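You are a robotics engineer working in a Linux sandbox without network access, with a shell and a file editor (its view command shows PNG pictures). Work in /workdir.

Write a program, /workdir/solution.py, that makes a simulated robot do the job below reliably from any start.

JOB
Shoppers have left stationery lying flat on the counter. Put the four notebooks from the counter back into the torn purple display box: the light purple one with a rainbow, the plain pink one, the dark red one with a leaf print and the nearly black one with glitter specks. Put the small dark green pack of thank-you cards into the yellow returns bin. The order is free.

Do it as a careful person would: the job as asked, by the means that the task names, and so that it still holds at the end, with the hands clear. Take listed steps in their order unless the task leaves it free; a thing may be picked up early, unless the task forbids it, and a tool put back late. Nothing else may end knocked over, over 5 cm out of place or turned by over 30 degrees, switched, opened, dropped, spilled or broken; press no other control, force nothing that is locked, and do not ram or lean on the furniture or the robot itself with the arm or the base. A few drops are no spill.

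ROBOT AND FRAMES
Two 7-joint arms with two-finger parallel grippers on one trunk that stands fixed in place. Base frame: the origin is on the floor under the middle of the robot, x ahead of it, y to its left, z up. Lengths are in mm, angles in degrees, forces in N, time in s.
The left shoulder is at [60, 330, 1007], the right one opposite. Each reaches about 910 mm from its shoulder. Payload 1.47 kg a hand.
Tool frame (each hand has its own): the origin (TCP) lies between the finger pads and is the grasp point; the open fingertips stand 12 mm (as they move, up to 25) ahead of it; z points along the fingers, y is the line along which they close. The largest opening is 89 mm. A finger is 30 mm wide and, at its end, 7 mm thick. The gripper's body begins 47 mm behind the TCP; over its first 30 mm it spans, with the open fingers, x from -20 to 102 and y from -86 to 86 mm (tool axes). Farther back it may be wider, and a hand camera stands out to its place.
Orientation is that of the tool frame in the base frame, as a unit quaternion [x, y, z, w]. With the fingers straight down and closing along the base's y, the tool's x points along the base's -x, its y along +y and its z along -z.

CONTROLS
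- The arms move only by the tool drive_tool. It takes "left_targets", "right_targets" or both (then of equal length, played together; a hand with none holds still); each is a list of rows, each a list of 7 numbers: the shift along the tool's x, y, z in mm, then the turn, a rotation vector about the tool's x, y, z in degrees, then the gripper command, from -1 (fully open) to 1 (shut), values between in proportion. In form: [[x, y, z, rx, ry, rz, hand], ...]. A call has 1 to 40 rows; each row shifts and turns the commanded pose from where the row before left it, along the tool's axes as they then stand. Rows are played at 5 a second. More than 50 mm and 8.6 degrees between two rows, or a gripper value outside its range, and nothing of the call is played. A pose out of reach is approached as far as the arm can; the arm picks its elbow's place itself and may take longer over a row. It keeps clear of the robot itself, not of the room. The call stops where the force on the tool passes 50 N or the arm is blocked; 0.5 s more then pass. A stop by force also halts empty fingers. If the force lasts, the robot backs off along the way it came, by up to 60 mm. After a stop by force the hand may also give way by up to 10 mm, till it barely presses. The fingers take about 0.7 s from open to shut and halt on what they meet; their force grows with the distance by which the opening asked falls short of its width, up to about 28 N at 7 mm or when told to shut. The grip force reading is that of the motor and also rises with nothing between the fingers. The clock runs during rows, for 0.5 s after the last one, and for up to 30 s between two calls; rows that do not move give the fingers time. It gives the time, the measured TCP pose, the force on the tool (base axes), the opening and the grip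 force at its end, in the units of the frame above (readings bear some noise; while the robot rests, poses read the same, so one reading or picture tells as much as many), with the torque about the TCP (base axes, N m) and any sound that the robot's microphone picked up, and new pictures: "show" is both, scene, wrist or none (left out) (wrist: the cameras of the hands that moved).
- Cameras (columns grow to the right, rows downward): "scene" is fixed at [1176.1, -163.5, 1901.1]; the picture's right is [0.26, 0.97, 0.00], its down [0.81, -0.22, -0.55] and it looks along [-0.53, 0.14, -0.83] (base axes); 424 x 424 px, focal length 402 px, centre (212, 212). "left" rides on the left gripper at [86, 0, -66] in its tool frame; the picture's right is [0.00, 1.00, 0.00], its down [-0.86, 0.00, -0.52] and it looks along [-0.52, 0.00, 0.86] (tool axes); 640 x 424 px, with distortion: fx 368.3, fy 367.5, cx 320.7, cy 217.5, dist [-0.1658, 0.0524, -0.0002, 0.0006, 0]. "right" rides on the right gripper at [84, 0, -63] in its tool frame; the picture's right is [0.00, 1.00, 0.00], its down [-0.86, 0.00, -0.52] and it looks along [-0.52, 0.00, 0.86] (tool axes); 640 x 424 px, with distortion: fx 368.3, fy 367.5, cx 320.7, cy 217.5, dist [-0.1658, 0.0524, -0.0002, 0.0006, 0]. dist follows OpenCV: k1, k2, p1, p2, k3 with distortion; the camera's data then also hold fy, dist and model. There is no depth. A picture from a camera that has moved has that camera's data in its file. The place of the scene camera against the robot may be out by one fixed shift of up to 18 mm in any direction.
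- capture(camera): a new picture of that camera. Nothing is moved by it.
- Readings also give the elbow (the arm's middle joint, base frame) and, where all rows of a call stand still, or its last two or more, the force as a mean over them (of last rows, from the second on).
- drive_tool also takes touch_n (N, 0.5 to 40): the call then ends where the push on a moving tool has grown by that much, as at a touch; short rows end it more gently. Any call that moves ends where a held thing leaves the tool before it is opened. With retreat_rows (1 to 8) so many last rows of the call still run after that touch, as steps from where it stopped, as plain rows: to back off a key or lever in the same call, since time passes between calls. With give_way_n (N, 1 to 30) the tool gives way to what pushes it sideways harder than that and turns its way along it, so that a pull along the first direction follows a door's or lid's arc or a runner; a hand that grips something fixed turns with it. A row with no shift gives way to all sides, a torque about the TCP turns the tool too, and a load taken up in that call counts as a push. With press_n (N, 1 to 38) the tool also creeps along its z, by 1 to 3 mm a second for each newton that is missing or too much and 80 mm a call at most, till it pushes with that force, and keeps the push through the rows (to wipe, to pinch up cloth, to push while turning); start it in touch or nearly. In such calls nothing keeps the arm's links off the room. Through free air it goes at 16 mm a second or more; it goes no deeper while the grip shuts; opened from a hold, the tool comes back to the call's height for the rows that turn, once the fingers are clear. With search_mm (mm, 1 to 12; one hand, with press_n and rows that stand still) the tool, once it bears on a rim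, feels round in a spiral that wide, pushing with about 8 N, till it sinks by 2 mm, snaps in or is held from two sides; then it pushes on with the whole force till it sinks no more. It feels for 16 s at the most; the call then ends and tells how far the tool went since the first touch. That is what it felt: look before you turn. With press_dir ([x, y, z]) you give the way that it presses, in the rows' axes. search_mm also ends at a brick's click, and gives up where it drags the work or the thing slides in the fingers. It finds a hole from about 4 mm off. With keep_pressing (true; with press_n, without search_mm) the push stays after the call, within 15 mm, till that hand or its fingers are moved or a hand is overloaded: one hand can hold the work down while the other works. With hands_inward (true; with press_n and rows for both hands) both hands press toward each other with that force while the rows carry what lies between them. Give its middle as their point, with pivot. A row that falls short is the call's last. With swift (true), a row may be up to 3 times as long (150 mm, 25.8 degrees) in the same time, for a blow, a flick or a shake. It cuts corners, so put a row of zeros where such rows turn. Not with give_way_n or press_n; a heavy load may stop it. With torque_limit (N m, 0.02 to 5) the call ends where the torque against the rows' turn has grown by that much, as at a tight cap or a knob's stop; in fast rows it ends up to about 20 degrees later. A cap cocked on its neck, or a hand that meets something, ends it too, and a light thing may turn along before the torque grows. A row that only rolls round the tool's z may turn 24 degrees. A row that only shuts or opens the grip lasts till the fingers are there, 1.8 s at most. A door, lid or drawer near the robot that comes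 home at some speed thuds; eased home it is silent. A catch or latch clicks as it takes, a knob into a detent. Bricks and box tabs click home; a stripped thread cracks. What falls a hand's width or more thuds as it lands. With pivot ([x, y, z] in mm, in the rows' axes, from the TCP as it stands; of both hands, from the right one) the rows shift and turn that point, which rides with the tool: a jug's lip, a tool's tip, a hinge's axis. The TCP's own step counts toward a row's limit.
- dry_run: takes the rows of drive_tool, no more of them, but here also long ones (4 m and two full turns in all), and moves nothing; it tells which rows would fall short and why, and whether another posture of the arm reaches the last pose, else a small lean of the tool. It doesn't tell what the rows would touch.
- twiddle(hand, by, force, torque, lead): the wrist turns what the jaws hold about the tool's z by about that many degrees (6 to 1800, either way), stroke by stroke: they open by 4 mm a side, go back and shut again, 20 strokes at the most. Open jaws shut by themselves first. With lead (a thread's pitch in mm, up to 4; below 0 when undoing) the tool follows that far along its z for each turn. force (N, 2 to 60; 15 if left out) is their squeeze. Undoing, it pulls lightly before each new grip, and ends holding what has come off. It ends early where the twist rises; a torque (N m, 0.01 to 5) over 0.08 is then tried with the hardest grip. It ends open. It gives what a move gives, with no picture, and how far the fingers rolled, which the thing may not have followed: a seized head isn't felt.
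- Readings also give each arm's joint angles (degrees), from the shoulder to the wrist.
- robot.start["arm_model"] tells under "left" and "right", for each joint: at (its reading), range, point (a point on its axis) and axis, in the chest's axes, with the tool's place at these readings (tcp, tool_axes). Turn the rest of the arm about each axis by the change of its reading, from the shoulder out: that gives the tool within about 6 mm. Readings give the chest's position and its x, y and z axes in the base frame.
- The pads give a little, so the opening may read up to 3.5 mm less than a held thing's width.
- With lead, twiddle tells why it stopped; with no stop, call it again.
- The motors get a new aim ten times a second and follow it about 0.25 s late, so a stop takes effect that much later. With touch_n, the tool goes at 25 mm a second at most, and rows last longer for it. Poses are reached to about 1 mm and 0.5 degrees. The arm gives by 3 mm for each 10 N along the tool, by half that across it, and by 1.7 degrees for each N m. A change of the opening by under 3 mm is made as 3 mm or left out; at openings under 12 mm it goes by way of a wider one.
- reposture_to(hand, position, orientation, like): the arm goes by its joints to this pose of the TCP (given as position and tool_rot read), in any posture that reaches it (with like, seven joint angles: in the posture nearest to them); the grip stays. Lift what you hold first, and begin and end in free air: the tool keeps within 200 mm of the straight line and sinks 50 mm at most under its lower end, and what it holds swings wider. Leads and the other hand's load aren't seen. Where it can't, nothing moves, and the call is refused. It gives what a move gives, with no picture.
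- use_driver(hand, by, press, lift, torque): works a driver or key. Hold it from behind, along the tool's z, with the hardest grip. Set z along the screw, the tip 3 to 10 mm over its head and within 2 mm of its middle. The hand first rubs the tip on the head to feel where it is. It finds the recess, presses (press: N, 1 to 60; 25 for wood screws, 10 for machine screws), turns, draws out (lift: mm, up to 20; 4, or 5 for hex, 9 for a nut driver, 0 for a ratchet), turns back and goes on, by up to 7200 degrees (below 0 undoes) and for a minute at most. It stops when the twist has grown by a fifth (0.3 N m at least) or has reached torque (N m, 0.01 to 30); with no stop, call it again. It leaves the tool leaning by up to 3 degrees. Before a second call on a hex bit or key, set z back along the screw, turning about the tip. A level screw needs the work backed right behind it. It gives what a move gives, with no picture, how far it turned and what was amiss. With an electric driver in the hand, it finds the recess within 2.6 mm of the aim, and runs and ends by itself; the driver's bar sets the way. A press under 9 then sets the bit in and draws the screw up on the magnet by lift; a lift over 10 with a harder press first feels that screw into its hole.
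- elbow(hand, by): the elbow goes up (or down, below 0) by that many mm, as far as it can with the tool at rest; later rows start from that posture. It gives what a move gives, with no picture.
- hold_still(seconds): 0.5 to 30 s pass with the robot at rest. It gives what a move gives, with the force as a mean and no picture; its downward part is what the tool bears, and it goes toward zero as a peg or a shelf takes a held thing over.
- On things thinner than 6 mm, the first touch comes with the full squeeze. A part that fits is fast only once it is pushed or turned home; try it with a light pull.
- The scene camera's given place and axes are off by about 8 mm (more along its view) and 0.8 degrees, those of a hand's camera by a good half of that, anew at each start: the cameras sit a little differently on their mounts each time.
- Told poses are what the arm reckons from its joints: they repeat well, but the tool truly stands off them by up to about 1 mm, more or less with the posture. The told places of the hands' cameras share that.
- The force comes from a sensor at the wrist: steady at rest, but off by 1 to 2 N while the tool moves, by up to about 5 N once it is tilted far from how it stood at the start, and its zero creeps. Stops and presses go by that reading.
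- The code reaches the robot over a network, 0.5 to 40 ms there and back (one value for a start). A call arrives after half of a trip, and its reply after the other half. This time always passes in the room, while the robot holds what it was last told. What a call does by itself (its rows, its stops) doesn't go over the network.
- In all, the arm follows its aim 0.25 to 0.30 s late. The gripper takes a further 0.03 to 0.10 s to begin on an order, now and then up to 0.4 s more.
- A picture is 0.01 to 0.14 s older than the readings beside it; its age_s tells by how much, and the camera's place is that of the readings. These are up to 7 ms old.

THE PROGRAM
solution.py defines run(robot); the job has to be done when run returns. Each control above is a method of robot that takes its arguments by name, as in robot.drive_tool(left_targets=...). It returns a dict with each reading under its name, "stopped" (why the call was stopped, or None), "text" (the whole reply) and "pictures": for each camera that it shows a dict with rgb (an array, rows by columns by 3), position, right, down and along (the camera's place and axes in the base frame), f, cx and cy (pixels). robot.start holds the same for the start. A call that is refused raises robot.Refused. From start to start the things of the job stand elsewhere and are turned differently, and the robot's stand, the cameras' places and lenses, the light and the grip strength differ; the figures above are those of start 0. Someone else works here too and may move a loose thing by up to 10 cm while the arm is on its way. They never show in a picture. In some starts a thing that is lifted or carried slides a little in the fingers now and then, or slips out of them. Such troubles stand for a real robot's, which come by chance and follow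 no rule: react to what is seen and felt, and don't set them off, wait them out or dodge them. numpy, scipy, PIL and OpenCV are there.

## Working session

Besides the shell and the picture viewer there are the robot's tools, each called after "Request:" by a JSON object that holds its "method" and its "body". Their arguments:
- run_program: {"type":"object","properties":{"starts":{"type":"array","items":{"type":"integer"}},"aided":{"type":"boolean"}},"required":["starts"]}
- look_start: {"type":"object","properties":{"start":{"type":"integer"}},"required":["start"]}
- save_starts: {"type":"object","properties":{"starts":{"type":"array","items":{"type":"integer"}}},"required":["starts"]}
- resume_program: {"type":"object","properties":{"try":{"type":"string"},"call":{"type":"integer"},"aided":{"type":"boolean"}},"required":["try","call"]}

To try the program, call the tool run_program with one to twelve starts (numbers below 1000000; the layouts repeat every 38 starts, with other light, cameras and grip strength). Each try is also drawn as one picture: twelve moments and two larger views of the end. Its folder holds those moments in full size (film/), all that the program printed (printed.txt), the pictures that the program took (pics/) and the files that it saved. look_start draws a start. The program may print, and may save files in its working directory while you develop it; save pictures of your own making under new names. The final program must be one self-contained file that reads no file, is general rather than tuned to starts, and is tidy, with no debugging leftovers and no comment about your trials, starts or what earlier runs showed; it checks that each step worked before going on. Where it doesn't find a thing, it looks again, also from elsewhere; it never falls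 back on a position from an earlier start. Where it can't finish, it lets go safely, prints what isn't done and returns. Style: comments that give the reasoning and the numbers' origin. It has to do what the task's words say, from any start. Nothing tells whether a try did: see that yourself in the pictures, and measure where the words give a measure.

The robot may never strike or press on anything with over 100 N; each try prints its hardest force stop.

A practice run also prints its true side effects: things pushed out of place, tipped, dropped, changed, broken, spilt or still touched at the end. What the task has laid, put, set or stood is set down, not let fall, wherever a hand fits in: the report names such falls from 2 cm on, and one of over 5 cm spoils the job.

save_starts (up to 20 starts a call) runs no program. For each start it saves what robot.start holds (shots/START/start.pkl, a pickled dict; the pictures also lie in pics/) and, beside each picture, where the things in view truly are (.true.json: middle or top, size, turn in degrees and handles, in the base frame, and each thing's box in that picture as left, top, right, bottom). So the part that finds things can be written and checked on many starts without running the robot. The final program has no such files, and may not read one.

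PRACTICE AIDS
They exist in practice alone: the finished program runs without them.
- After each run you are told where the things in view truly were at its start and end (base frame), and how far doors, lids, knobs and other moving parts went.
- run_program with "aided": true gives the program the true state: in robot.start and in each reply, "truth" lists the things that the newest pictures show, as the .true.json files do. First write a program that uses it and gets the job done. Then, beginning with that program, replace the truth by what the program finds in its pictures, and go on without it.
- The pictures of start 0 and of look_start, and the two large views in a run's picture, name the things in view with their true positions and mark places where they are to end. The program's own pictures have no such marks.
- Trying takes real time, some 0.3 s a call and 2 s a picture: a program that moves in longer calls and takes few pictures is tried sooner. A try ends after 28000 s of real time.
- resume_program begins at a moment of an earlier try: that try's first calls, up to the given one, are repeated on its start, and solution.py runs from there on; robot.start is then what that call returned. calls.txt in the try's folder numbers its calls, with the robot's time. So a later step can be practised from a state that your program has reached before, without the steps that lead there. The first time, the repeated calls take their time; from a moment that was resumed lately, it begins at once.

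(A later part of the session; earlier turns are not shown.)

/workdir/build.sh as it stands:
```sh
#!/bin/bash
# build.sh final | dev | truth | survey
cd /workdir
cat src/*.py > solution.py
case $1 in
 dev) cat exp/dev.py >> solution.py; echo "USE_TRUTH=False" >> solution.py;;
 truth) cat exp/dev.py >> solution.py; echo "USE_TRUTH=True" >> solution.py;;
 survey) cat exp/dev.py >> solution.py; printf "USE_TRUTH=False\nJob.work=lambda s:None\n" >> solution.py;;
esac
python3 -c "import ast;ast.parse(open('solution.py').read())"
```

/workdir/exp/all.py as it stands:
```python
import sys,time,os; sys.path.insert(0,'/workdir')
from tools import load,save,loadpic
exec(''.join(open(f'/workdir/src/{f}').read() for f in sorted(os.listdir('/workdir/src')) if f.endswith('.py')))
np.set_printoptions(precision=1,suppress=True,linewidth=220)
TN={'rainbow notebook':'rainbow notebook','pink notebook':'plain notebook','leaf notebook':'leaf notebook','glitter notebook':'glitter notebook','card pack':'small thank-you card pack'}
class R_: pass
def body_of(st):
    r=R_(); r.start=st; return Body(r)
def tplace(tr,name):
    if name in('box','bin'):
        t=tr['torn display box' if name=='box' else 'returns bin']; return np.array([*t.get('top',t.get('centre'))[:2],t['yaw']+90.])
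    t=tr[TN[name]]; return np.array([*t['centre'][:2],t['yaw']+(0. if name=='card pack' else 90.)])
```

```bash
cd /workdir && cat src/h_job.py; cat exp/dev.py; cat exp/mock.py
```

```text
# --------------------------------------------------------------------------------------- job

TOUCH_N, PRESS_N = 3.0, 7.0  # a fingertip grips a cover about twice as well as the counter does
LANE_SPOTS = (-150, -400, -650, -900, -1150)  # along the counter, one camera view apart


class Job:
    """What is known of the counter, and the steps that tidy it."""

    def __init__(self, robot):
        self.robot, self.body = robot, Body(robot)
        self.shoulders = {hand: arm.shoulder for hand, arm in self.body.arms.items()}
        self.counter = None
        self.homes = {}  # the places of the box and the bin
        self.places = {}  # of the things on the counter, where last seen
        self.edge_seen = None  # the thing last seen in one picture with the counter's edge
        self.counts = {1: 0, -1: 0}  # notebooks at the box's left and right wall
        self.done = set()
        self.stations = {}

    # ---- looking

    def furnish(self, without=None, corner_known=True):
        """Tells the body what is in the room. What isn't found yet is allowed for generously."""
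        room = [solid(self.counter, *piece) for piece in FURNITURE]
        for kind, place in self.homes.items():
            room += container_solids(kind, place)
        for flat, place in self.places.items():  # these matter where they overhang
            if flat != without:
                room.append(solid(place, *np.outer((flat.length, flat.width), (-0.5, 0.5)), (TOP - 4, TOP)))
        if len(self.homes) < 2:
            room.append(solid(self.counter, (150, 760), (-2000, 0), (TOP, TOP + BOX_BACK + 15)))
        if not corner_known:
            room += [solid(self.counter, (0, 310), (-2000, 2000), (0, TOP)),
                     solid(self.counter, (310, 800), (-2000, 2000), (0, 1700))]
        self.body.room = room

    def snap(self, camera):
        return self.body.view(self.robot.capture(camera=camera)["pictures"][camera], self.counter)

    def look(self, point, distance, hands=HANDS, aside=None):
        """A view of a point from a hand's camera; with aside, from well away from that view."""
        point = np.array([*point[:2], TOP])
        moves = [move for hand in hands for move in look_moves(hand, self.shoulders[hand], point, distance)
                 if aside is None or np.linalg.norm(move.steps[0][0] + move.steps[0][1] @ CAMERA - aside.eye) > 130]
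        return self.snap(self.body.begin(moves).hand)

    def hulls(self, but=None):
        return [hull for kind, place in self.homes.items() if kind != but
                for hull in container_hulls(kind, place)]

    def find_counter(self):
        """The hands start over the counter; tipped where they are, their cameras see its edge."""
        body, views = self.body, []
        views += [body.view(picture, None) for picture in body.state["pictures"].values()]
        for tip in (24, 14, -50):
            for hand in HANDS:
                position, rotation = body.pose(hand)
                with contextlib.suppress(Trouble):
                    body.glide(hand, [(position - (2 * max(tip, 0), 0, 0), turn((0, 1, 0), tip) @ rotation)])
                views.append(self.snap(hand))
            front = find_front([view for view in views if view.on_hand]) 
            if front is not None:
                break
        else:
            raise Trouble("the counter is not to be seen")
        # The left end is trusted only when seen from nearly above.
        spot = max(into_place(front, view.eye)[1] for view in views if view.on_hand)
        for _ in range(4):
            corner = find_corner([view for view in views if view.on_hand], front)
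            spot = spot + 200 if corner is None else into_place(front, corner)[1] - 130
            self.counter = combine(front, (0, spot + 130, 0))
            self.furnish(corner_known=corner is not None)
            views.append(self.look(from_place(front, (130, spot)), 420))
            corner = find_corner(views[-1:], front)
            if corner is not None:
                self.counter = corner
                return views
        raise Trouble("the counter's end is not to be seen")

    def find_home(self, kind, views=()):
        """Finds the box or the bin, and measures it in a close view."""
        near = self.homes.get(kind)
        if near is None:
            near = find_container(views, kind, self.counter)
        view = None
        for spot in (None, None, *LANE_SPOTS):
            if near is not None:
                view = self.look(near, 400, aside=view)
                near = find_container([view.without(self.hulls(kind))], kind, self.counter, near)
                if near is not None:
                    self.homes[kind] = near
                    self.furnish()
                    return view
            wide = self.snap("scene") if spot is None else self.look(from_place(self.counter, (300, spot)), 480)
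            near = find_container([wide], kind, self.counter)
        raise Trouble(f"the {kind} is not to be seen")

    def spot(self, flat, view, near):
        """Finds a thing in a view, and the counter's edge beside it: measured in one picture, the
        overhang is free of the camera's own error."""
        view = view.without(self.hulls())
        found = find_flat([view], flat, self.counter, near)
        if found is None:
            return False
        self.places[flat], self.edge_seen = found, None
        shift = front_edge(view, self.counter, found) if view.on_hand else None
        if shift is not None:
            self.counter, self.edge_seen = combine(self.counter, (shift, 0, 0)), flat
        self.furnish(flat)
        return True

    def glance(self, views):
        """Keeps up with the things that show in views taken for another purpose."""
        views = [view.without(self.hulls()) for view in views]
        for flat in set(FLATS) - self.done:
            found = find_flat(views, flat, self.counter)
            if found is not None:
                self.places[flat] = found

    def find(self, flat):
        """Gets a close view of a thing: where it was, from two sides, then all along the counter."""
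        view = None
        for spot in (None, None, *LANE_SPOTS, None):
            near = self.places.get(flat)
            for _ in range(2 if near is not None else 0):
                view = self.look(near, 300, aside=view)
                if self.spot(flat, view, near):
                    return
            self.places.pop(flat, None)
            with contextlib.suppress(Trouble):
                self.glance([self.snap("scene") if spot is None
                             else self.look(from_place(self.counter, (170, spot)), 460)])
        raise Trouble(f"the {flat.name} is not to be seen on the counter")

    # ---- planning

    def deliveries(self, hand, load):
        home = self.homes[load.flat.home]
        if load.flat.home == "bin":
            return lay_moves(hand, load, home)
        return stand_moves(hand, self.shoulders[hand], load, home, self.counts)

    def carriers(self, flat):
        """The hands that can put a thing where it belongs, each with the cost of that."""
        key = flat.home
        if key not in self.stations:
            load = Load(flat, PINCH_DEPTH[flat.home][1])
            found = {hand: self.body.rank(self.deliveries(hand, load), 4, slack=3) for hand in HANDS}
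            if not any(found.values()):
                found = {hand: self.body.rank(self.deliveries(hand, load), 4) for hand in HANDS}
            self.stations[key] = {hand: ways[0][0] for hand, ways in found.items() if ways}
        return self.stations[key]

    def station_cost(self, hand, flat, place):
        """The cost of pinching at this place on the edge, with room to spare for a stroke's error."""
        key = hand, flat.home, *np.round(place)
        if key not in self.stations:
            found = self.body.rank(pinch_moves(hand, flat, self.counter, place), slack=7)
            self.stations[key] = found[0][0] if found else np.inf
        return self.stations[key]

    def way_to_edge(self, flat):
        """The cheapest way to slide a thing to where it can be pinched: (cost, lane, goal)."""
        fixed = [(np.array([417.0, -735, 0]), (155, 150)), (np.array([450.0, -980, 0]), (100, 75)),
                 (np.array([517.0, -190, 0]), (85, 157))]  # price checker, printer, tray
        box, bin_ = (relative(self.counter, self.homes[kind]) for kind in ("box", "bin"))
        fixed += [(box, (BOX_X, BOX_Y)), (bin_, (BIN_X, BIN_Y)),
                  (combine(box, (-FLAP_REACH / 2, 0, 0)), (FLAP_REACH / 2, BOX_GAP))]
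        loose = [(relative(self.counter, place), (f.length / 2, f.width / 2))
                 for f, place in self.places.items() if f != flat]
        lane = Lane(flat, relative(self.counter, self.places[flat]), fixed, loose,
                    into_place(self.counter, list(self.shoulders.values()))[:, :2])
        options = []
        for y, slant in lattice(np.arange(-1200.0, -70, 30), (0, 15, -15, 30, -30)):
            inside = flat.along / 2 - PINCH_DEPTH[flat.home][1]
            x = inside * np.cos(np.radians(slant)) - 15 * abs(np.sin(np.radians(slant))) - EDGE_ROOM
            if x > 17:  # or it would be about to tip over the edge
                goal = np.array([x, y, slant - flat.pinch_yaw])
                options += [(lane.costs[lane.node(goal)] + 4 * abs(slant) + cost, hand, goal)
                            for hand, cost in self.carriers(flat).items()]
        best = np.inf, lane, None
        for cost, hand, goal in sorted(options, key=lambda option: option[0]):
            if cost + 150 > best[0]:
                break
            cost += self.station_cost(hand, flat, goal)
            if cost < best[0]:
                best = cost, lane, goal
        return best

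    # ---- handling

    def slide(self, flat):
        """One stroke of the way to the edge."""
        body = self.body
        _, lane, goal = self.way_to_edge(flat)
        if goal is None:
            raise Trouble(f"there is no place to pinch the {flat.name}")
        start, ends = lane.start, []
        for end, left in lane.strokes(goal)[::-1]:
            step = abs(end - start)
            # The last bit, out over the edge, is a short stroke of its own, measured anew.
            blind = end[0] < min(48, start[0] - 3) and (np.hypot(*step[:2]) > 170 or step[2] > 35)
            if step[2] < 65 and not blind and (not ends or left > ends[-1][1] + 25 + 15 * len(ends)):
                ends.append((end, left))
        move = body.begin(
            replace(move, cost=move.cost + 1.5 * left + 100 * (left > 0), detail=(move.detail, end))
            for end, left in ends for hand in HANDS
            for move in stroke_moves(hand, self.shoulders[hand], flat, self.counter, start, end))
        hand, (gap, end), planned = move.hand, move.detail, self.places[flat]
        body.grip(hand, gap)

        # It may have been moved while the arm was on its way.
        if not self.spot(flat, self.snap(hand), planned):
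            return self.find(flat)
        start = relative(self.counter, self.places[flat])
        start[2] = lane.start[2] + wrap(start[2] - lane.start[2], 180)
        if np.hypot(*(start - lane.start)[:2]) > 25 or abs(start[2] - lane.start[2]) > 8:
            return None
        if end[0] < min(40, start[0] - 3) and self.edge_seen != flat:
            end = np.array([min(40, start[0]), *end[1:]])
        moves = stroke_moves(hand, self.shoulders[hand], flat, self.counter, start, end)
        move = min(moves, key=lambda m: np.linalg.norm(m.steps[1][0] - move.steps[1][0])
                   + 100 * np.linalg.norm(m.steps[1][1] - move.steps[1][1]), default=None)
        if move is None or not body.entries(move, -6, here=True):
            return None

        _, above, first, *way, lifted, back = move.steps
        body.glide(hand, [above])
        touched = body.glide(hand, [(first[0] - UP * 10, first[1])], (4, 5), touch_n=TOUCH_N)
        offset = body.pose(hand)[0][2] - first[0][2]
        if touched and -5 < offset < 8:  # lower, the fingers have missed it and are on the counter
            body.glide(hand, [(p + UP * offset, r) for p, r, _ in way], (12, 3.5), press_n=PRESS_N,
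                       press_dir=(first[1].T @ -UP).tolist())
            self.places[flat] = combine(self.counter, end)
            body.glide(hand, [lifted], (12, 5))
            body.glide(hand, [back])
        else:
            body.glide(hand, [above, move.steps[0]])
        if not self.spot(flat, self.snap(hand), self.places[flat]):
            self.find(flat)
        return None

    def pinches(self, flat):
        place = relative(self.counter, self.places[flat])
        return [replace(move, cost=cost) for hand, cost in self.carriers(flat).items()
                for move in pinch_moves(hand, flat, self.counter, place)]

    def pinch(self, flat):
        """Takes an overhanging thing by its faces and lifts it; returns the move that did it."""
        body = self.body
        move = body.begin(self.pinches(flat))
        hand, (load, grasp) = move.hand, move.detail
        _, before, (_, rotation, _), _, *lift = move.steps
        ahead = rotation[:, 2]
        body.grip(hand, PINCH_GAP)
        # From here the view is too flat to measure in, but it shows whether the thing has moved.
        seen = find_flat([self.snap(hand).without(self.hulls())], flat, self.counter, self.places[flat])
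        if seen is not None and np.hypot(*(seen - self.places[flat])[:2]) > 22:
            self.places[flat] = seen
            raise Trouble(f"the {flat.name} has been moved")
        body.glide(hand, [before])
        if body.glide(hand, [(grasp, rotation)], (8, 5), touch_n=TOUCH_N + 1):
            short = (grasp - body.pose(hand)[0]) @ ahead + 5
            if load.depth - short < PINCH_DEPTH[flat.home][0] - 6:
                raise Trouble(f"the fingers met something short of the {flat.name}")
            load, grasp = Load(flat, load.depth - short), grasp - ahead * short
            body.glide(hand, [(grasp, rotation)])
        body.grip(hand, 0)
        body.loads[hand] = load
        self.edge_seen = None
        body.check_load(hand)
        body.glide(hand, [(grasp + UP * 20, rotation)], (8, 5))
        body.glide(hand, lift, (20, 5))
        return move

    def over_counter(self, points):
        """A clearance that keeps a load over the counter and low, in case it slips."""
        x, y, z = into_place(self.counter, points).T
        return np.minimum.reduce([x + 5, -y, TOP + 330 - z])

    def set_down(self, hand, pose):
        """Lowers the load from just above this pose till it bears."""
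        if not self.body.glide(hand, [(pose[0] - UP * 14, pose[1])], (3, 5), touch_n=2.0):
            if not self.body.glide(hand, [(pose[0] - UP * 34, pose[1])], (3, 5), touch_n=2.0):
                raise Trouble("the load found nothing to stand on")

    def let_go(self, hand, gap):
        flat = self.body.loads[hand].flat
        self.body.loads[hand] = None
        self.places.pop(flat, None)
        self.body.grip(hand, gap)
        self.done.add(flat)

    def stand(self, hand):
        body = self.body
        move = body.begin(self.deliveries(hand, body.loads[hand]), self.over_counter)
        *way, foot, lifted, away = move.steps
        body.glide(hand, way, (20, 5))
        self.set_down(hand, foot)
        self.let_go(hand, RELEASE_GAP)
        self.counts[move.detail] += 1
        body.glide(hand, [lifted], (6, 5))
        body.glide(hand, [away])

    def lay(self, hand):
        body, load = self.body, self.body.loads[hand]
        move = body.begin(self.deliveries(hand, load), self.over_counter)
        *way, foot = move.steps
        body.glide(hand, way, (20, 5))
        self.set_down(hand, foot)
        ways = body.rank(release_moves(hand, body.pose(hand), load, *move.detail), 3, here=True, slack=-6)
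        out = next((way for _, way, _ in ways if body.can_run(way)), None)
        self.let_go(hand, out.detail if out else RELEASE_GAP)
        if out is None:
            position, rotation = body.pose(hand)
            body.glide(hand, [(position - rotation[:, 2] * 28, rotation), way[0]], (6, 3))
        else:
            body.glide(hand, out.steps[1:], (6, 3))

    def put_away(self, flat):
        self.furnish(flat)
        self.stations = {}
        for _ in range(14):
            if self.body.rank(self.pinches(flat)):
                if self.edge_seen == flat:
                    break
                self.find(flat)
                if self.body.rank(self.pinches(flat)):
                    break
            self.slide(flat)
        else:
            raise Trouble(f"the {flat.name} would not come to the edge")
        hand = self.pinch(flat).hand
        (self.stand if flat.home == "box" else self.lay)(hand)
        self.glance([self.find_home(flat.home)])

    def survey(self):
        views = self.find_counter()
        self.furnish()
        views += [self.find_home(kind, views) for kind in ("box", "bin")]
        self.glance(views)
        for flat in FLATS:
            if flat not in self.places:
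                with contextlib.suppress(Trouble):
                    self.find(flat)

    def work(self):
        failures = dict.fromkeys(FLATS, 0)
        while todo := [flat for flat in FLATS if flat not in self.done and failures[flat] < 5]:
            self.furnish()
            self.stations = {}
            flat = min(todo, key=lambda f: 1000 * failures[f] + (
                min(self.way_to_edge(f)[0], 9000) + 600 * (f.home == "bin") if f in self.places else 9999))
            try:
                if flat not in self.places or failures[flat]:
                    self.find(flat)
                self.put_away(flat)
            except (Trouble, self.robot.Refused) as trouble:
                print(f"{flat.name}: {trouble}")
                failures[flat] += 1
                self.recover()

    def recover(self):
        for hand in HANDS:
            if self.body.loads[hand] is None:
                self.body.back_off(hand)


def run(robot):
    job = Job(robot)
    try:
        job.survey()
        job.work()
    except (Trouble, robot.Refused) as trouble:
        print(trouble)
    for hand in HANDS:
        job.body.park(hand)
    for flat in FLATS:
        if flat not in job.done:
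            print(f"Not done: the {flat.name} is not in the {flat.home}.")


# ======== development hooks (not part of the final program) ========
import pickle, time
np.set_printoptions(precision=1, suppress=True, linewidth=220)
TN={'rainbow notebook':'rainbow notebook','pink notebook':'plain notebook','leaf notebook':'leaf notebook','glitter notebook':'glitter notebook','card pack':'small thank-you card pack','box':'torn display box','bin':'returns bin'}
DEV={'truth':{}, 'log':[], 'job':None, 't0':time.time()}
def say(*a): print('[%.0f|%.0f]'%(DEV['job'].body.state['clock'] if DEV['job'] else 0,time.time()-DEV['t0']),*a,flush=True)
def tplace(name):
    t=DEV['truth'].get(TN[name])
    if t is None: return None
    return np.array([*t.get('top',t.get('centre'))[:2],t['yaw']+(0. if name=='card pack' else 90.)])
class Spy:
    def __init__(s,r): s.r=r; s.start=r.start; s.Refused=r.Refused; s.note(r.start); s.n=0
    def note(s,rep):
        for t in rep.get('truth',[]) or []: DEV['truth'][t['name']]=t
    def __getattr__(s,k):
        f=getattr(s.r,k)
        def g(**a):
            s.n+=1; t=DEV['job'].body.state['clock'] if DEV['job'] else 0
            try: rep=f(**a)
            except s.Refused as e: say('REFUSED',k,e); raise
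            s.note(rep)
            if k=='reposture_to':
                d=np.array(rep[a['hand']+'_joint angles'])-a['like']
                if abs(d).max()>14: say('  hop deviates',a['hand'],np.array(a['like']),d,'%.1fs'%(rep['clock']-t))
            if k=='dry_run' and any('short' in x and rep[x] for x in rep): say('  dry_run:',rep['text'][:300].replace('\n',' '))
            if rep.get('stopped') and 'as much as was asked' not in rep['stopped']: say('  STOP',k,rep['stopped'])
            for line in rep.get('text','').split('\n'):
                if 'sound' in line or 'hear' in line: say('  SOUND',line)
            return rep
        return g
_view=Body.view
def view(self,picture,counter):
    v=_view(self,picture,counter); v.index=len(DEV['log'])
    DEV['log'].append(dict(pic=picture,state={k:x for k,x in self.state.items() if k not in('pictures','text','truth')},loads={h:l and (l.flat.name,l.depth) for h,l in self.loads.items()},counter=counter,truth=dict(DEV['truth']),homes=dict(DEV['job'].homes),done=[f.name for f in DEV['job'].done]))
    return v
Body.view=view
def err(p,t,period): return 'NONE' if p is None else (f'{p}' if t is None else f'err {np.array([*(p-t)[:2],wrap(p[2]-t[2],period)])}')
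_ff=find_flat
def find_flat(views,flat,counter,near=None,**k):
    p=_ff(views,flat,counter,near,**k); t=tplace(flat.name)
    if near is not None or p is not None: say('  see',flat.name,[v.index for v in views],err(p,t,180),'' if p is None else relative(counter,p))
    if USE_TRUTH and t is not None and (p is not None or near is not None): return t
    return p
_fc=find_container
def find_container(views,kind,counter,near=None):
    p=_fc(views,kind,counter,near); t=tplace(kind)
    say('  see',kind,[v.index for v in views],err(p,t,360 if kind=='box' else 180))
    return t if USE_TRUTH and t is not None else p
_fe=front_edge
def front_edge(*a):
    r=_fe(*a); say('  edge',r); return r
def wrap_method(cls,name,show=lambda s,a,r:''):
    f=getattr(cls,name)
    def g(self,*a,**k):
        if name!='begin': say(name,*[getattr(x,'name',x) for x in a if isinstance(x,(str,Flat))],'call',self.robot.n)
        r=f(self,*a,**k); t=show(self,a,r)
        if t: say(' ',name,'->',t)
        return r
    setattr(cls,name,g)
for n in ('find','find_home','slide','pinch','stand','lay','put_away','recover'): wrap_method(Job,n)
wrap_method(Job,'find_counter',lambda s,a,r:f'{s.counter}')
wrap_method(Body,'begin',lambda s,a,r:f"{r.hand} cost {r.cost:.0f} q {s.joints(r.hand)} {r.detail if len(r.steps)>1 and not isinstance(r.detail,tuple) or isinstance(r.detail,tuple) and not isinstance(r.detail[0],Load) else ''}")
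_glide=Body.glide
def glide(self,hand,poses,pace=(35,7),**o):
    r=_glide(self,hand,poses,pace,**o)
    if o: say('  glide',list(o)[0],'touched' if r else '','off',self.pose(hand)[0]-poses[-1][0],'F',self.state[hand+'_force'],'gap',self.gap(hand))
    return r
Body.glide=glide
_init=Job.__init__
def init(self,robot): _init(self,robot); DEV['job']=self
Job.__init__=init
_run=run
def run(robot):
    try: _run(Spy(robot))
    finally:
        say('end')
        for e in DEV['log']: e['pic']=dict(e['pic'],rgb=cv2.imencode('.png',e['pic']['rgb'])[1])
        pickle.dump(({k:v for k,v in robot.start.items() if k!='pictures'},DEV['log']),open('views.pkl','wb'))
# kinematic mock: exercises the planning logic without pictures or physics
exec(open('/workdir/exp/all.py').read())
import traceback
rng=np.random.default_rng(0)
class Refused(Exception): pass
class Mock:
    Refused=Refused
    def __init__(s,n):
        st,tr=load(n); s.start=st; s.st=dict(st); s.tr=tr
        s.arms={h:Arm(st['arm_model'][h],st['chest position']) for h in HANDS}
        s.pl={f:tplace(tr,f.name) for f in FLATS}; s.homes={k:tplace(tr,k) for k in('box','bin')}
        box=s.homes['box']; yaw=np.round(wrap(box[2],180)/45)*45; rev=abs(wrap(box[2]-yaw))>90
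        off={4:(321,152),12:(310,180),26:(333,190),2:(283,243),16:(286,228),28:(305,224),32:(289,230),33:(297,140)}.get(n%38,(346,220))
        s.C=combine((box[0],box[1],yaw),(-off[0],off[1],0)); s.held=None; s.clock=0; s.calls=0; s.min=[]
    def put(s,h,q):
        p,R=s.arms[h].pose(q); s.st=dict(s.st); s.st[h+'_joint angles']=np.array(q); s.st[h+'_position']=p[0]; s.st[h+'_tool_rot']=Rotation.from_matrix(R[0]).as_quat(); s.st['stopped']=None; s.st['clock']=s.clock; s.calls+=1
        return s.st
    def reposture_to(s,hand,position,orientation,like):
        s.clock+=1.8; return s.put(hand,like)
    def dry_run(s,**k): return {}
    def hold_still(s,seconds): return dict(s.st,stopped=None)
    def capture(s,camera): return {'pictures':{camera:camera}}
    def drive_tool(s,left_targets=None,right_targets=None,touch_n=None,press_n=None,press_dir=None):
        h='left' if left_targets else 'right'; rows=left_targets or right_targets; a=s.arms[h]
        q=np.array([s.st[h+'_joint angles']],float); p,R=(x[0] for x in a.pose(q)); p0,R0=p,R; stop=None; s.clock+=0.5
        for r in rows:
            assert np.linalg.norm(r[:3])<=50 and np.linalg.norm(r[3:6])<=8.6
            p=p+R@r[:3]; R=R@Rotation.from_rotvec(r[3:6],degrees=True).as_matrix(); s.clock+=0.25
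            gap=44.4*(1-r[6])
            if touch_n and (R@r[:3])[2]<-1:
                L=job.body.loads[h]
                low=(p+R[:,2]*L.ahead)[2]-864 if L else (p+R[:,2]*fingertip(gap))[2]-867-TIP_HALF*np.hypot(*R[:2,2])
                if low<0: p=p-UP*low; stop='touch'
            q,e=a.solve(q,p,R,8)
            if e[0]>3 or np.minimum(q-a.low,a.high-q).min()<4: print('   MOCK falls short',e,q); break
            if stop: break
        if press_n:
            f=min(s.pl,key=lambda f:np.hypot(*(s.pl[f][:2]-p0[:2]))); d=bearing((R@R0.T)[:,0])
            t0=p0+R0[:,2]*fingertip(gap); t1=p+R[:,2]*fingertip(gap); d*=0.92
            s.pl[f]=np.array([*(t1[:2]+(turn(UP,d)@(np.r_[s.pl[f][:2],0]-t0))[:2]),s.pl[f][2]+d])+rng.normal(0,1.5,3)
        if gap<1 and s.held is None and s.st[h+'_finger_gap']>20:
            s.held=min(s.pl,key=lambda f:np.hypot(*(s.pl[f][:2]-p[:2]))); s.pl.pop(s.held)
        if gap>12: s.held=None
        s.put(h,q[0]); s.st[h+'_finger_gap']=max(gap,s.held.thick if s.held else 0); s.st['stopped']=stop
        return s.st
class V:
    on_hand=True
    def without(s,h): return s
def view(self,pic,counter):
    v=V(); h=pic if pic in HANDS else 'left'; p,R=self.pose(h); v.eye=p+R@CAMERA; return v
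Body.view=view
def find_front(v): return combine(M.C,(0,-300,0))
def find_corner(v,f): return M.C
def front_edge(*a): return 0.
def find_flat(v,flat,c,near=None): return M.pl[flat]+rng.normal(0,(2,2,.5)) if flat in M.pl else None
def find_container(v,kind,c,near=None): return M.homes[kind]+rng.normal(0,(2,2,.7))
VERB=os.environ.get('V'); stats={}
def wm(cls,name):
    f=getattr(cls,name)
    def g(self,*a,**k):
        stats[name]=stats.get(name,0)+1
        if VERB and name!='begin': print('%.0f'%M.clock,name,[(x.name,relative(M.C,M.pl[x]) if x in M.pl else None) for x in a if isinstance(x,Flat)])
        r=f(self,*a,**k)
        if VERB and name=='begin': print('    ',r.hand,'cost %.0f'%r.cost,self.joints(r.hand), r.detail if isinstance(r.detail,tuple) and len(r.steps)>1 and not isinstance(r.detail[0],Load) else '')
        return r
    setattr(cls,name,g)
for n in ('find','slide','pinch','stand','lay','recover'): wm(Job,n)
wm(Body,'begin')
_i=Job.__init__
def i_(s,r):
    global job; job=s; _i(s,r)
Job.__init__=i_
for n in [int(a) for a in sys.argv[1:]]:
    M=Mock(n); M.start=dict(M.start,pictures={h:h for h in HANDS}); stats.clear(); t=time.time()
    try: run(M)
    except Exception: traceback.print_exc()
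    print(n,'done',len(job.done),stats,'clock %.0f calls %d cpu %.0f'%(M.clock,M.calls,time.time()-t),flush=True)
```

```bash
cd /workdir && cat exp/all.py tools.py mont.py; ls runs; ./build.sh truth; export OMP_NUM_THREADS=1; (nohup python3 exp/mock.py $(seq 0 37) > tmp/mock_all.txt 2>&1 &)
```

```text
import sys,time,os; sys.path.insert(0,'/workdir')
from tools import load,save,loadpic
exec(''.join(open(f'/workdir/src/{f}').read() for f in sorted(os.listdir('/workdir/src')) if f.endswith('.py')))
np.set_printoptions(precision=1,suppress=True,linewidth=220)
TN={'rainbow notebook':'rainbow notebook','pink notebook':'plain notebook','leaf notebook':'leaf notebook','glitter notebook':'glitter notebook','card pack':'small thank-you card pack'}
class R_: pass
def body_of(st):
    r=R_(); r.start=st; return Body(r)
def tplace(tr,name):
    if name in('box','bin'):
        t=tr['torn display box' if name=='box' else 'returns bin']; return np.array([*t.get('top',t.get('centre'))[:2],t['yaw']+90.])
    t=tr[TN[name]]; return np.array([*t['centre'][:2],t['yaw']+(0. if name=='card pack' else 90.)])
import pickle, json, numpy as np, cv2
def load(s):
    st=pickle.load(open(f'/workdir/shots/{s}/start.pkl','rb'))
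    tr={}
    for c in ['scene','left','right']:
        for t in json.load(open(f'/workdir/shots/{s}/pics/000_{c}.true.json'))['things']:
            tr.setdefault(t['name'],t)
    return st,tr
def save(p,im): cv2.imwrite(p,cv2.cvtColor(im,cv2.COLOR_RGB2BGR))
def project(cam,P):
    d=np.asarray(P,float)-cam['position']
    z=d@cam['along']; x=d@cam['right']/z; y=d@cam['down']/z
    r2=x*x+y*y
    ok=(z>10)&(r2<1.9)
    if 'dist' in cam:
        k1,k2,p1,p2,k3=cam['dist']; g=1+k1*r2+k2*r2**2+k3*r2**3
        x,y=x*g+2*p1*x*y+p2*(r2+2*x*x), y*g+p1*(r2+2*y*y)+2*p2*x*y
    u=cam['cx']+cam['f']*x; v=cam['cy']+cam.get('fy',cam['f'])*y
    return np.stack([np.where(ok,u,-1e4),np.where(ok,v,-1e4)],-1)
def ray(cam,uv):
    uv=np.atleast_2d(np.array(uv,float))
    K=np.array([[cam['f'],0,cam['cx']],[0,cam.get('fy',cam['f']),cam['cy']],[0,0,1]])
    n=cv2.undistortPointsIter(uv[:,None],K,np.array(cam.get('dist',np.zeros(5)),float),None,None,(3,50,1e-9))[:,0]
    return n[:,:1]*cam['right']+n[:,1:]*cam['down']+cam['along']
def onplane(cam,uv,z):
    r=ray(cam,uv); return cam['position']+r*((z-cam['position'][2])/r[:,2:])
def tri(obs):
    A=np.zeros((3,3));b=np.zeros(3)
    for cam,uv in obs:
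        r=ray(cam,uv)[0]; r/=np.linalg.norm(r); M=np.eye(3)-np.outer(r,r); A+=M; b+=M@cam['position']
    return np.linalg.solve(A,b)
def top(cam,z,x0,x1,y0,y1,res=1.5,grid=True):
    xs=np.arange(x1,x0,-res); ys=np.arange(y1,y0,-res)
    X,Y=np.meshgrid(xs,ys,indexing='ij')
    uv=project(cam,np.stack([X,Y,X*0+z],-1)).astype(np.float32)
    im=cv2.remap(cam['rgb'],uv[...,0],uv[...,1],cv2.INTER_LINEAR)
    if grid:
        for x in range(int(np.ceil(x0/100))*100,x1,100):
            r=int((x1-x)/res); im[min(r,len(xs)-1),::3]=(0,0,255); cv2.putText(im,str(x),(0,r),0,0.4,(255,0,0),1)
        for y in range(int(np.ceil(y0/100))*100,y1,100):
            c=int((y1-y)/res); im[::3,min(c,len(ys)-1)]=(0,0,255); cv2.putText(im,str(y),(c,10),0,0.4,(255,0,0),1)
    return im
def loadpic(path):
    import json
    c=json.load(open(path[:-4]+'.json'))
    c={k:(np.array(v) if isinstance(v,list) else v) for k,v in c.items()}
    c['rgb']=cv2.imread(path)[...,::-1].copy(); return c
import sys,cv2,numpy as np,os
# mont.py out cols scale files...
out,cols,sc=sys.argv[1],int(sys.argv[2]),float(sys.argv[3]); ims=[]
for f in sys.argv[4:]:
    im=cv2.imread(f); im=cv2.resize(im,None,fx=sc,fy=sc,interpolation=cv2.INTER_AREA if sc<1 else cv2.INTER_CUBIC)
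    cv2.putText(im,os.path.basename(f)[:-4],(3,14),0,0.5,(0,0,255),1); ims.append(im)
H=max(i.shape[0] for i in ims);W=max(i.shape[1] for i in ims)
ims=[cv2.copyMakeBorder(i,0,H-i.shape[0],0,W-i.shape[1],0) for i in ims]
while len(ims)%cols: ims.append(ims[0]*0)
cv2.imwrite(out,np.vstack([np.hstack(ims[i:i+cols]) for i in range(0,len(ims),cols)]))
002_start1
004_start9
005_start9
006_start9
007_start0
007_start1
007_start3
008_start9
009_start9
```

Request:
{"method": "run_program", "body": {"starts": [9], "aided": true}}

```text
start 9: the program ran to its end; ended at 1026 s after 838 calls; force stops 0; side effects: notebook on the floor; notebook was dropped, not set down; rainbow notebook was let fall 85 cm into its place; picture: runs/010_start9/film.png
truly, at the start (base frame, mm): rainbow notebook middle [372.0, 198.0, 863.0], turned 171.0 degrees; torn display box top [661.0, 260.0, 863.0], turned -90.0 degrees; plain notebook middle [370.0, 420.0, 863.0], turned -12.0 degrees; leaf notebook middle [553.0, -23.0, 863.0], turned 77.0 degrees; glitter notebook middle [374.0, -179.0, 863.0], turned 13.0 degrees; small thank-you card pack middle [557.0, -434.0, 865.0], turned 114.0 degrees; returns bin middle [758.0, 15.0, 902.0], turned 92.0 degrees; torn box flap middle [555.0, 252.0, 870.0], turned to -0.0 degrees (shut 88.0, open 0.0)
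truly, at the end (base frame, mm): 
truly, parts that move: torn box flap turns from 88 (shut) to 0 (open) degrees: -0 at the start, -0 to -0 on the way, -0 at the end; clear key slides from 0 (shut) to 3 (open) mm: -0 at the start, -0 to -0 on the way, -0 at the end; top stock chest drawer slides from 0 (shut) to 615 (open) mm: 0 at the start, 0 to 0 on the way, 0 at the end; price checker switch turns from -12 (shut) to 12 (open) degrees: 12 at the start, 12 to 12 on the way, 12 at the end; void key slides from 0 (shut) to 3 (open) mm: -0 at the start, -0 to -0 on the way, -0 at the end; left counter cupboard door turns from 0 (shut) to 108 (open) degrees: 0 at the start, 0 to 0 on the way, 0 at the end; print key slides from 0 (shut) to 3 (open) mm: -0 at the start, -0 to -0 on the way, -0 at the end; second stock chest drawer slides from 0 (shut) to 615 (open) mm: 0 at the start, 0 to 0 on the way, 0 at the end
ff [ 0.1  0.2 10.2] F [-0.3, 0.1, 0.5] gap 88.8
[979|981]   glide press_n  off [ 1.9 -0.1 -0.3] F [0.3, 0.3, 5.8] gap 89.2
[981|984]   see pink notebook [200] err [ 20.9   4.1 -11.5] [ 79.7 -67.2  60.9]
[981|984]   edge 1.0
[981|984] slide pink notebook call 797
[983|985]   begin -> left cost 350 q [ -4.8 -25.4  -5.6 128.5  -2.5  76.8 -26.4] (89, array([ 60., -75.,  90.]))
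[983|986]   see pink notebook [201] err [ 20.    2.1 -11.5] [ 77.8 -69.1  60.9]
[983|986]   edge -1.0
[987|989]   glide touch_n touched off [ 0.3  0.3 10. ] F [-0.3, 0.0, 0.7] gap 88.8
[988|991]   glide press_n  off [ 1.8 -0.7 -0.1] F [-0.5, -0.3, 8.5] gap 89.2
[991|993]   see pink notebook [202] err [22.8  4.5 -4.9] [ 81.6 -66.8  67.5]
[991|993]   edge 1.0
[991|993] slide pink notebook call 806
[992|995]   begin -> left cost 350 q [ -3.3 -25.8  -6.8 128.8  -3.   76.7 -25.9] (89, array([ 60., -75.,  90.]))
[992|995]   see pink notebook [203] err [22.3  2.8 -5. ] [ 80.1 -68.5  67.5]
[992|995]   edge -1.0
[996|998]   glide touch_n touched off [-0.   0.2  9.9] F [-0.3, 0.6, 0.0] gap 88.8
[998|1000]   glide press_n  off [ 1.5 -0.4  0. ] F [-1.6, -0.1, 7.1] gap 89.2
[1000|1002]   see pink notebook [204] err [23.9  4.8 -3.7] [ 82.7 -66.5  68.7]
[1000|1002]   edge 1.0
[1000|1002] slide pink notebook call 815
[1001|1004]   begin -> left cost 350 q [ -2.2 -25.5  -7.7 128.4  -3.5  77.1 -25.3] (89, array([ 60., -75.,  90.]))
[1001|1004]   see pink notebook [205] err [22.7  2.7 -3.7] [ 80.5 -68.6  68.7]
[1001|1004]   edge -1.0
[1005|1007]   glide touch_n touched off [ 0.1 -0.2 10.1] F [0.3, 1.2, 0.5] gap 88.8
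[1007|1009]   glide press_n  off [ 1.5  0.2 -0.2] F [-0.3, -0.4, 7.1] gap 89.2
[1009|1012]   see pink notebook [206] err [25.5  6.3  0. ] [ 84.3 -65.   72.5]
[1009|1012]   edge 1.0
[1009|1012] slide pink notebook call 824
[1011|1013]   begin -> left cost 350 q [ -5.8 -25.4  -4.7 128.5  -2.1  76.9 -26.6] (89, array([ 60., -75.,  90.]))
[1011|1014]   see pink notebook [207] err [24.9  4.5  0. ] [ 82.7 -66.8  72.5]
[1011|1014]   edge -0.5
[1014|1017]   glide touch_n touched off [ 0.7  0.5 10. ] F [0.2, -0.1, 0.0] gap 88.8
[1016|1019]   glide press_n  off [ 0.6 -0.1  0.2] F [-0.5, 0.7, 5.5] gap 89.2
[1018|1021]   see pink notebook [208] err [26.   6.2  0.4] [ 84.3 -65.1  72.8]
[1018|1021]   edge 1.0
pink notebook: the pink notebook would not come to the edge
[1018|1021] recover call 833
Not done: the rainbow notebook is not in the box.
Not done: the pink notebook is not in the box.
[1026|1027] end
```

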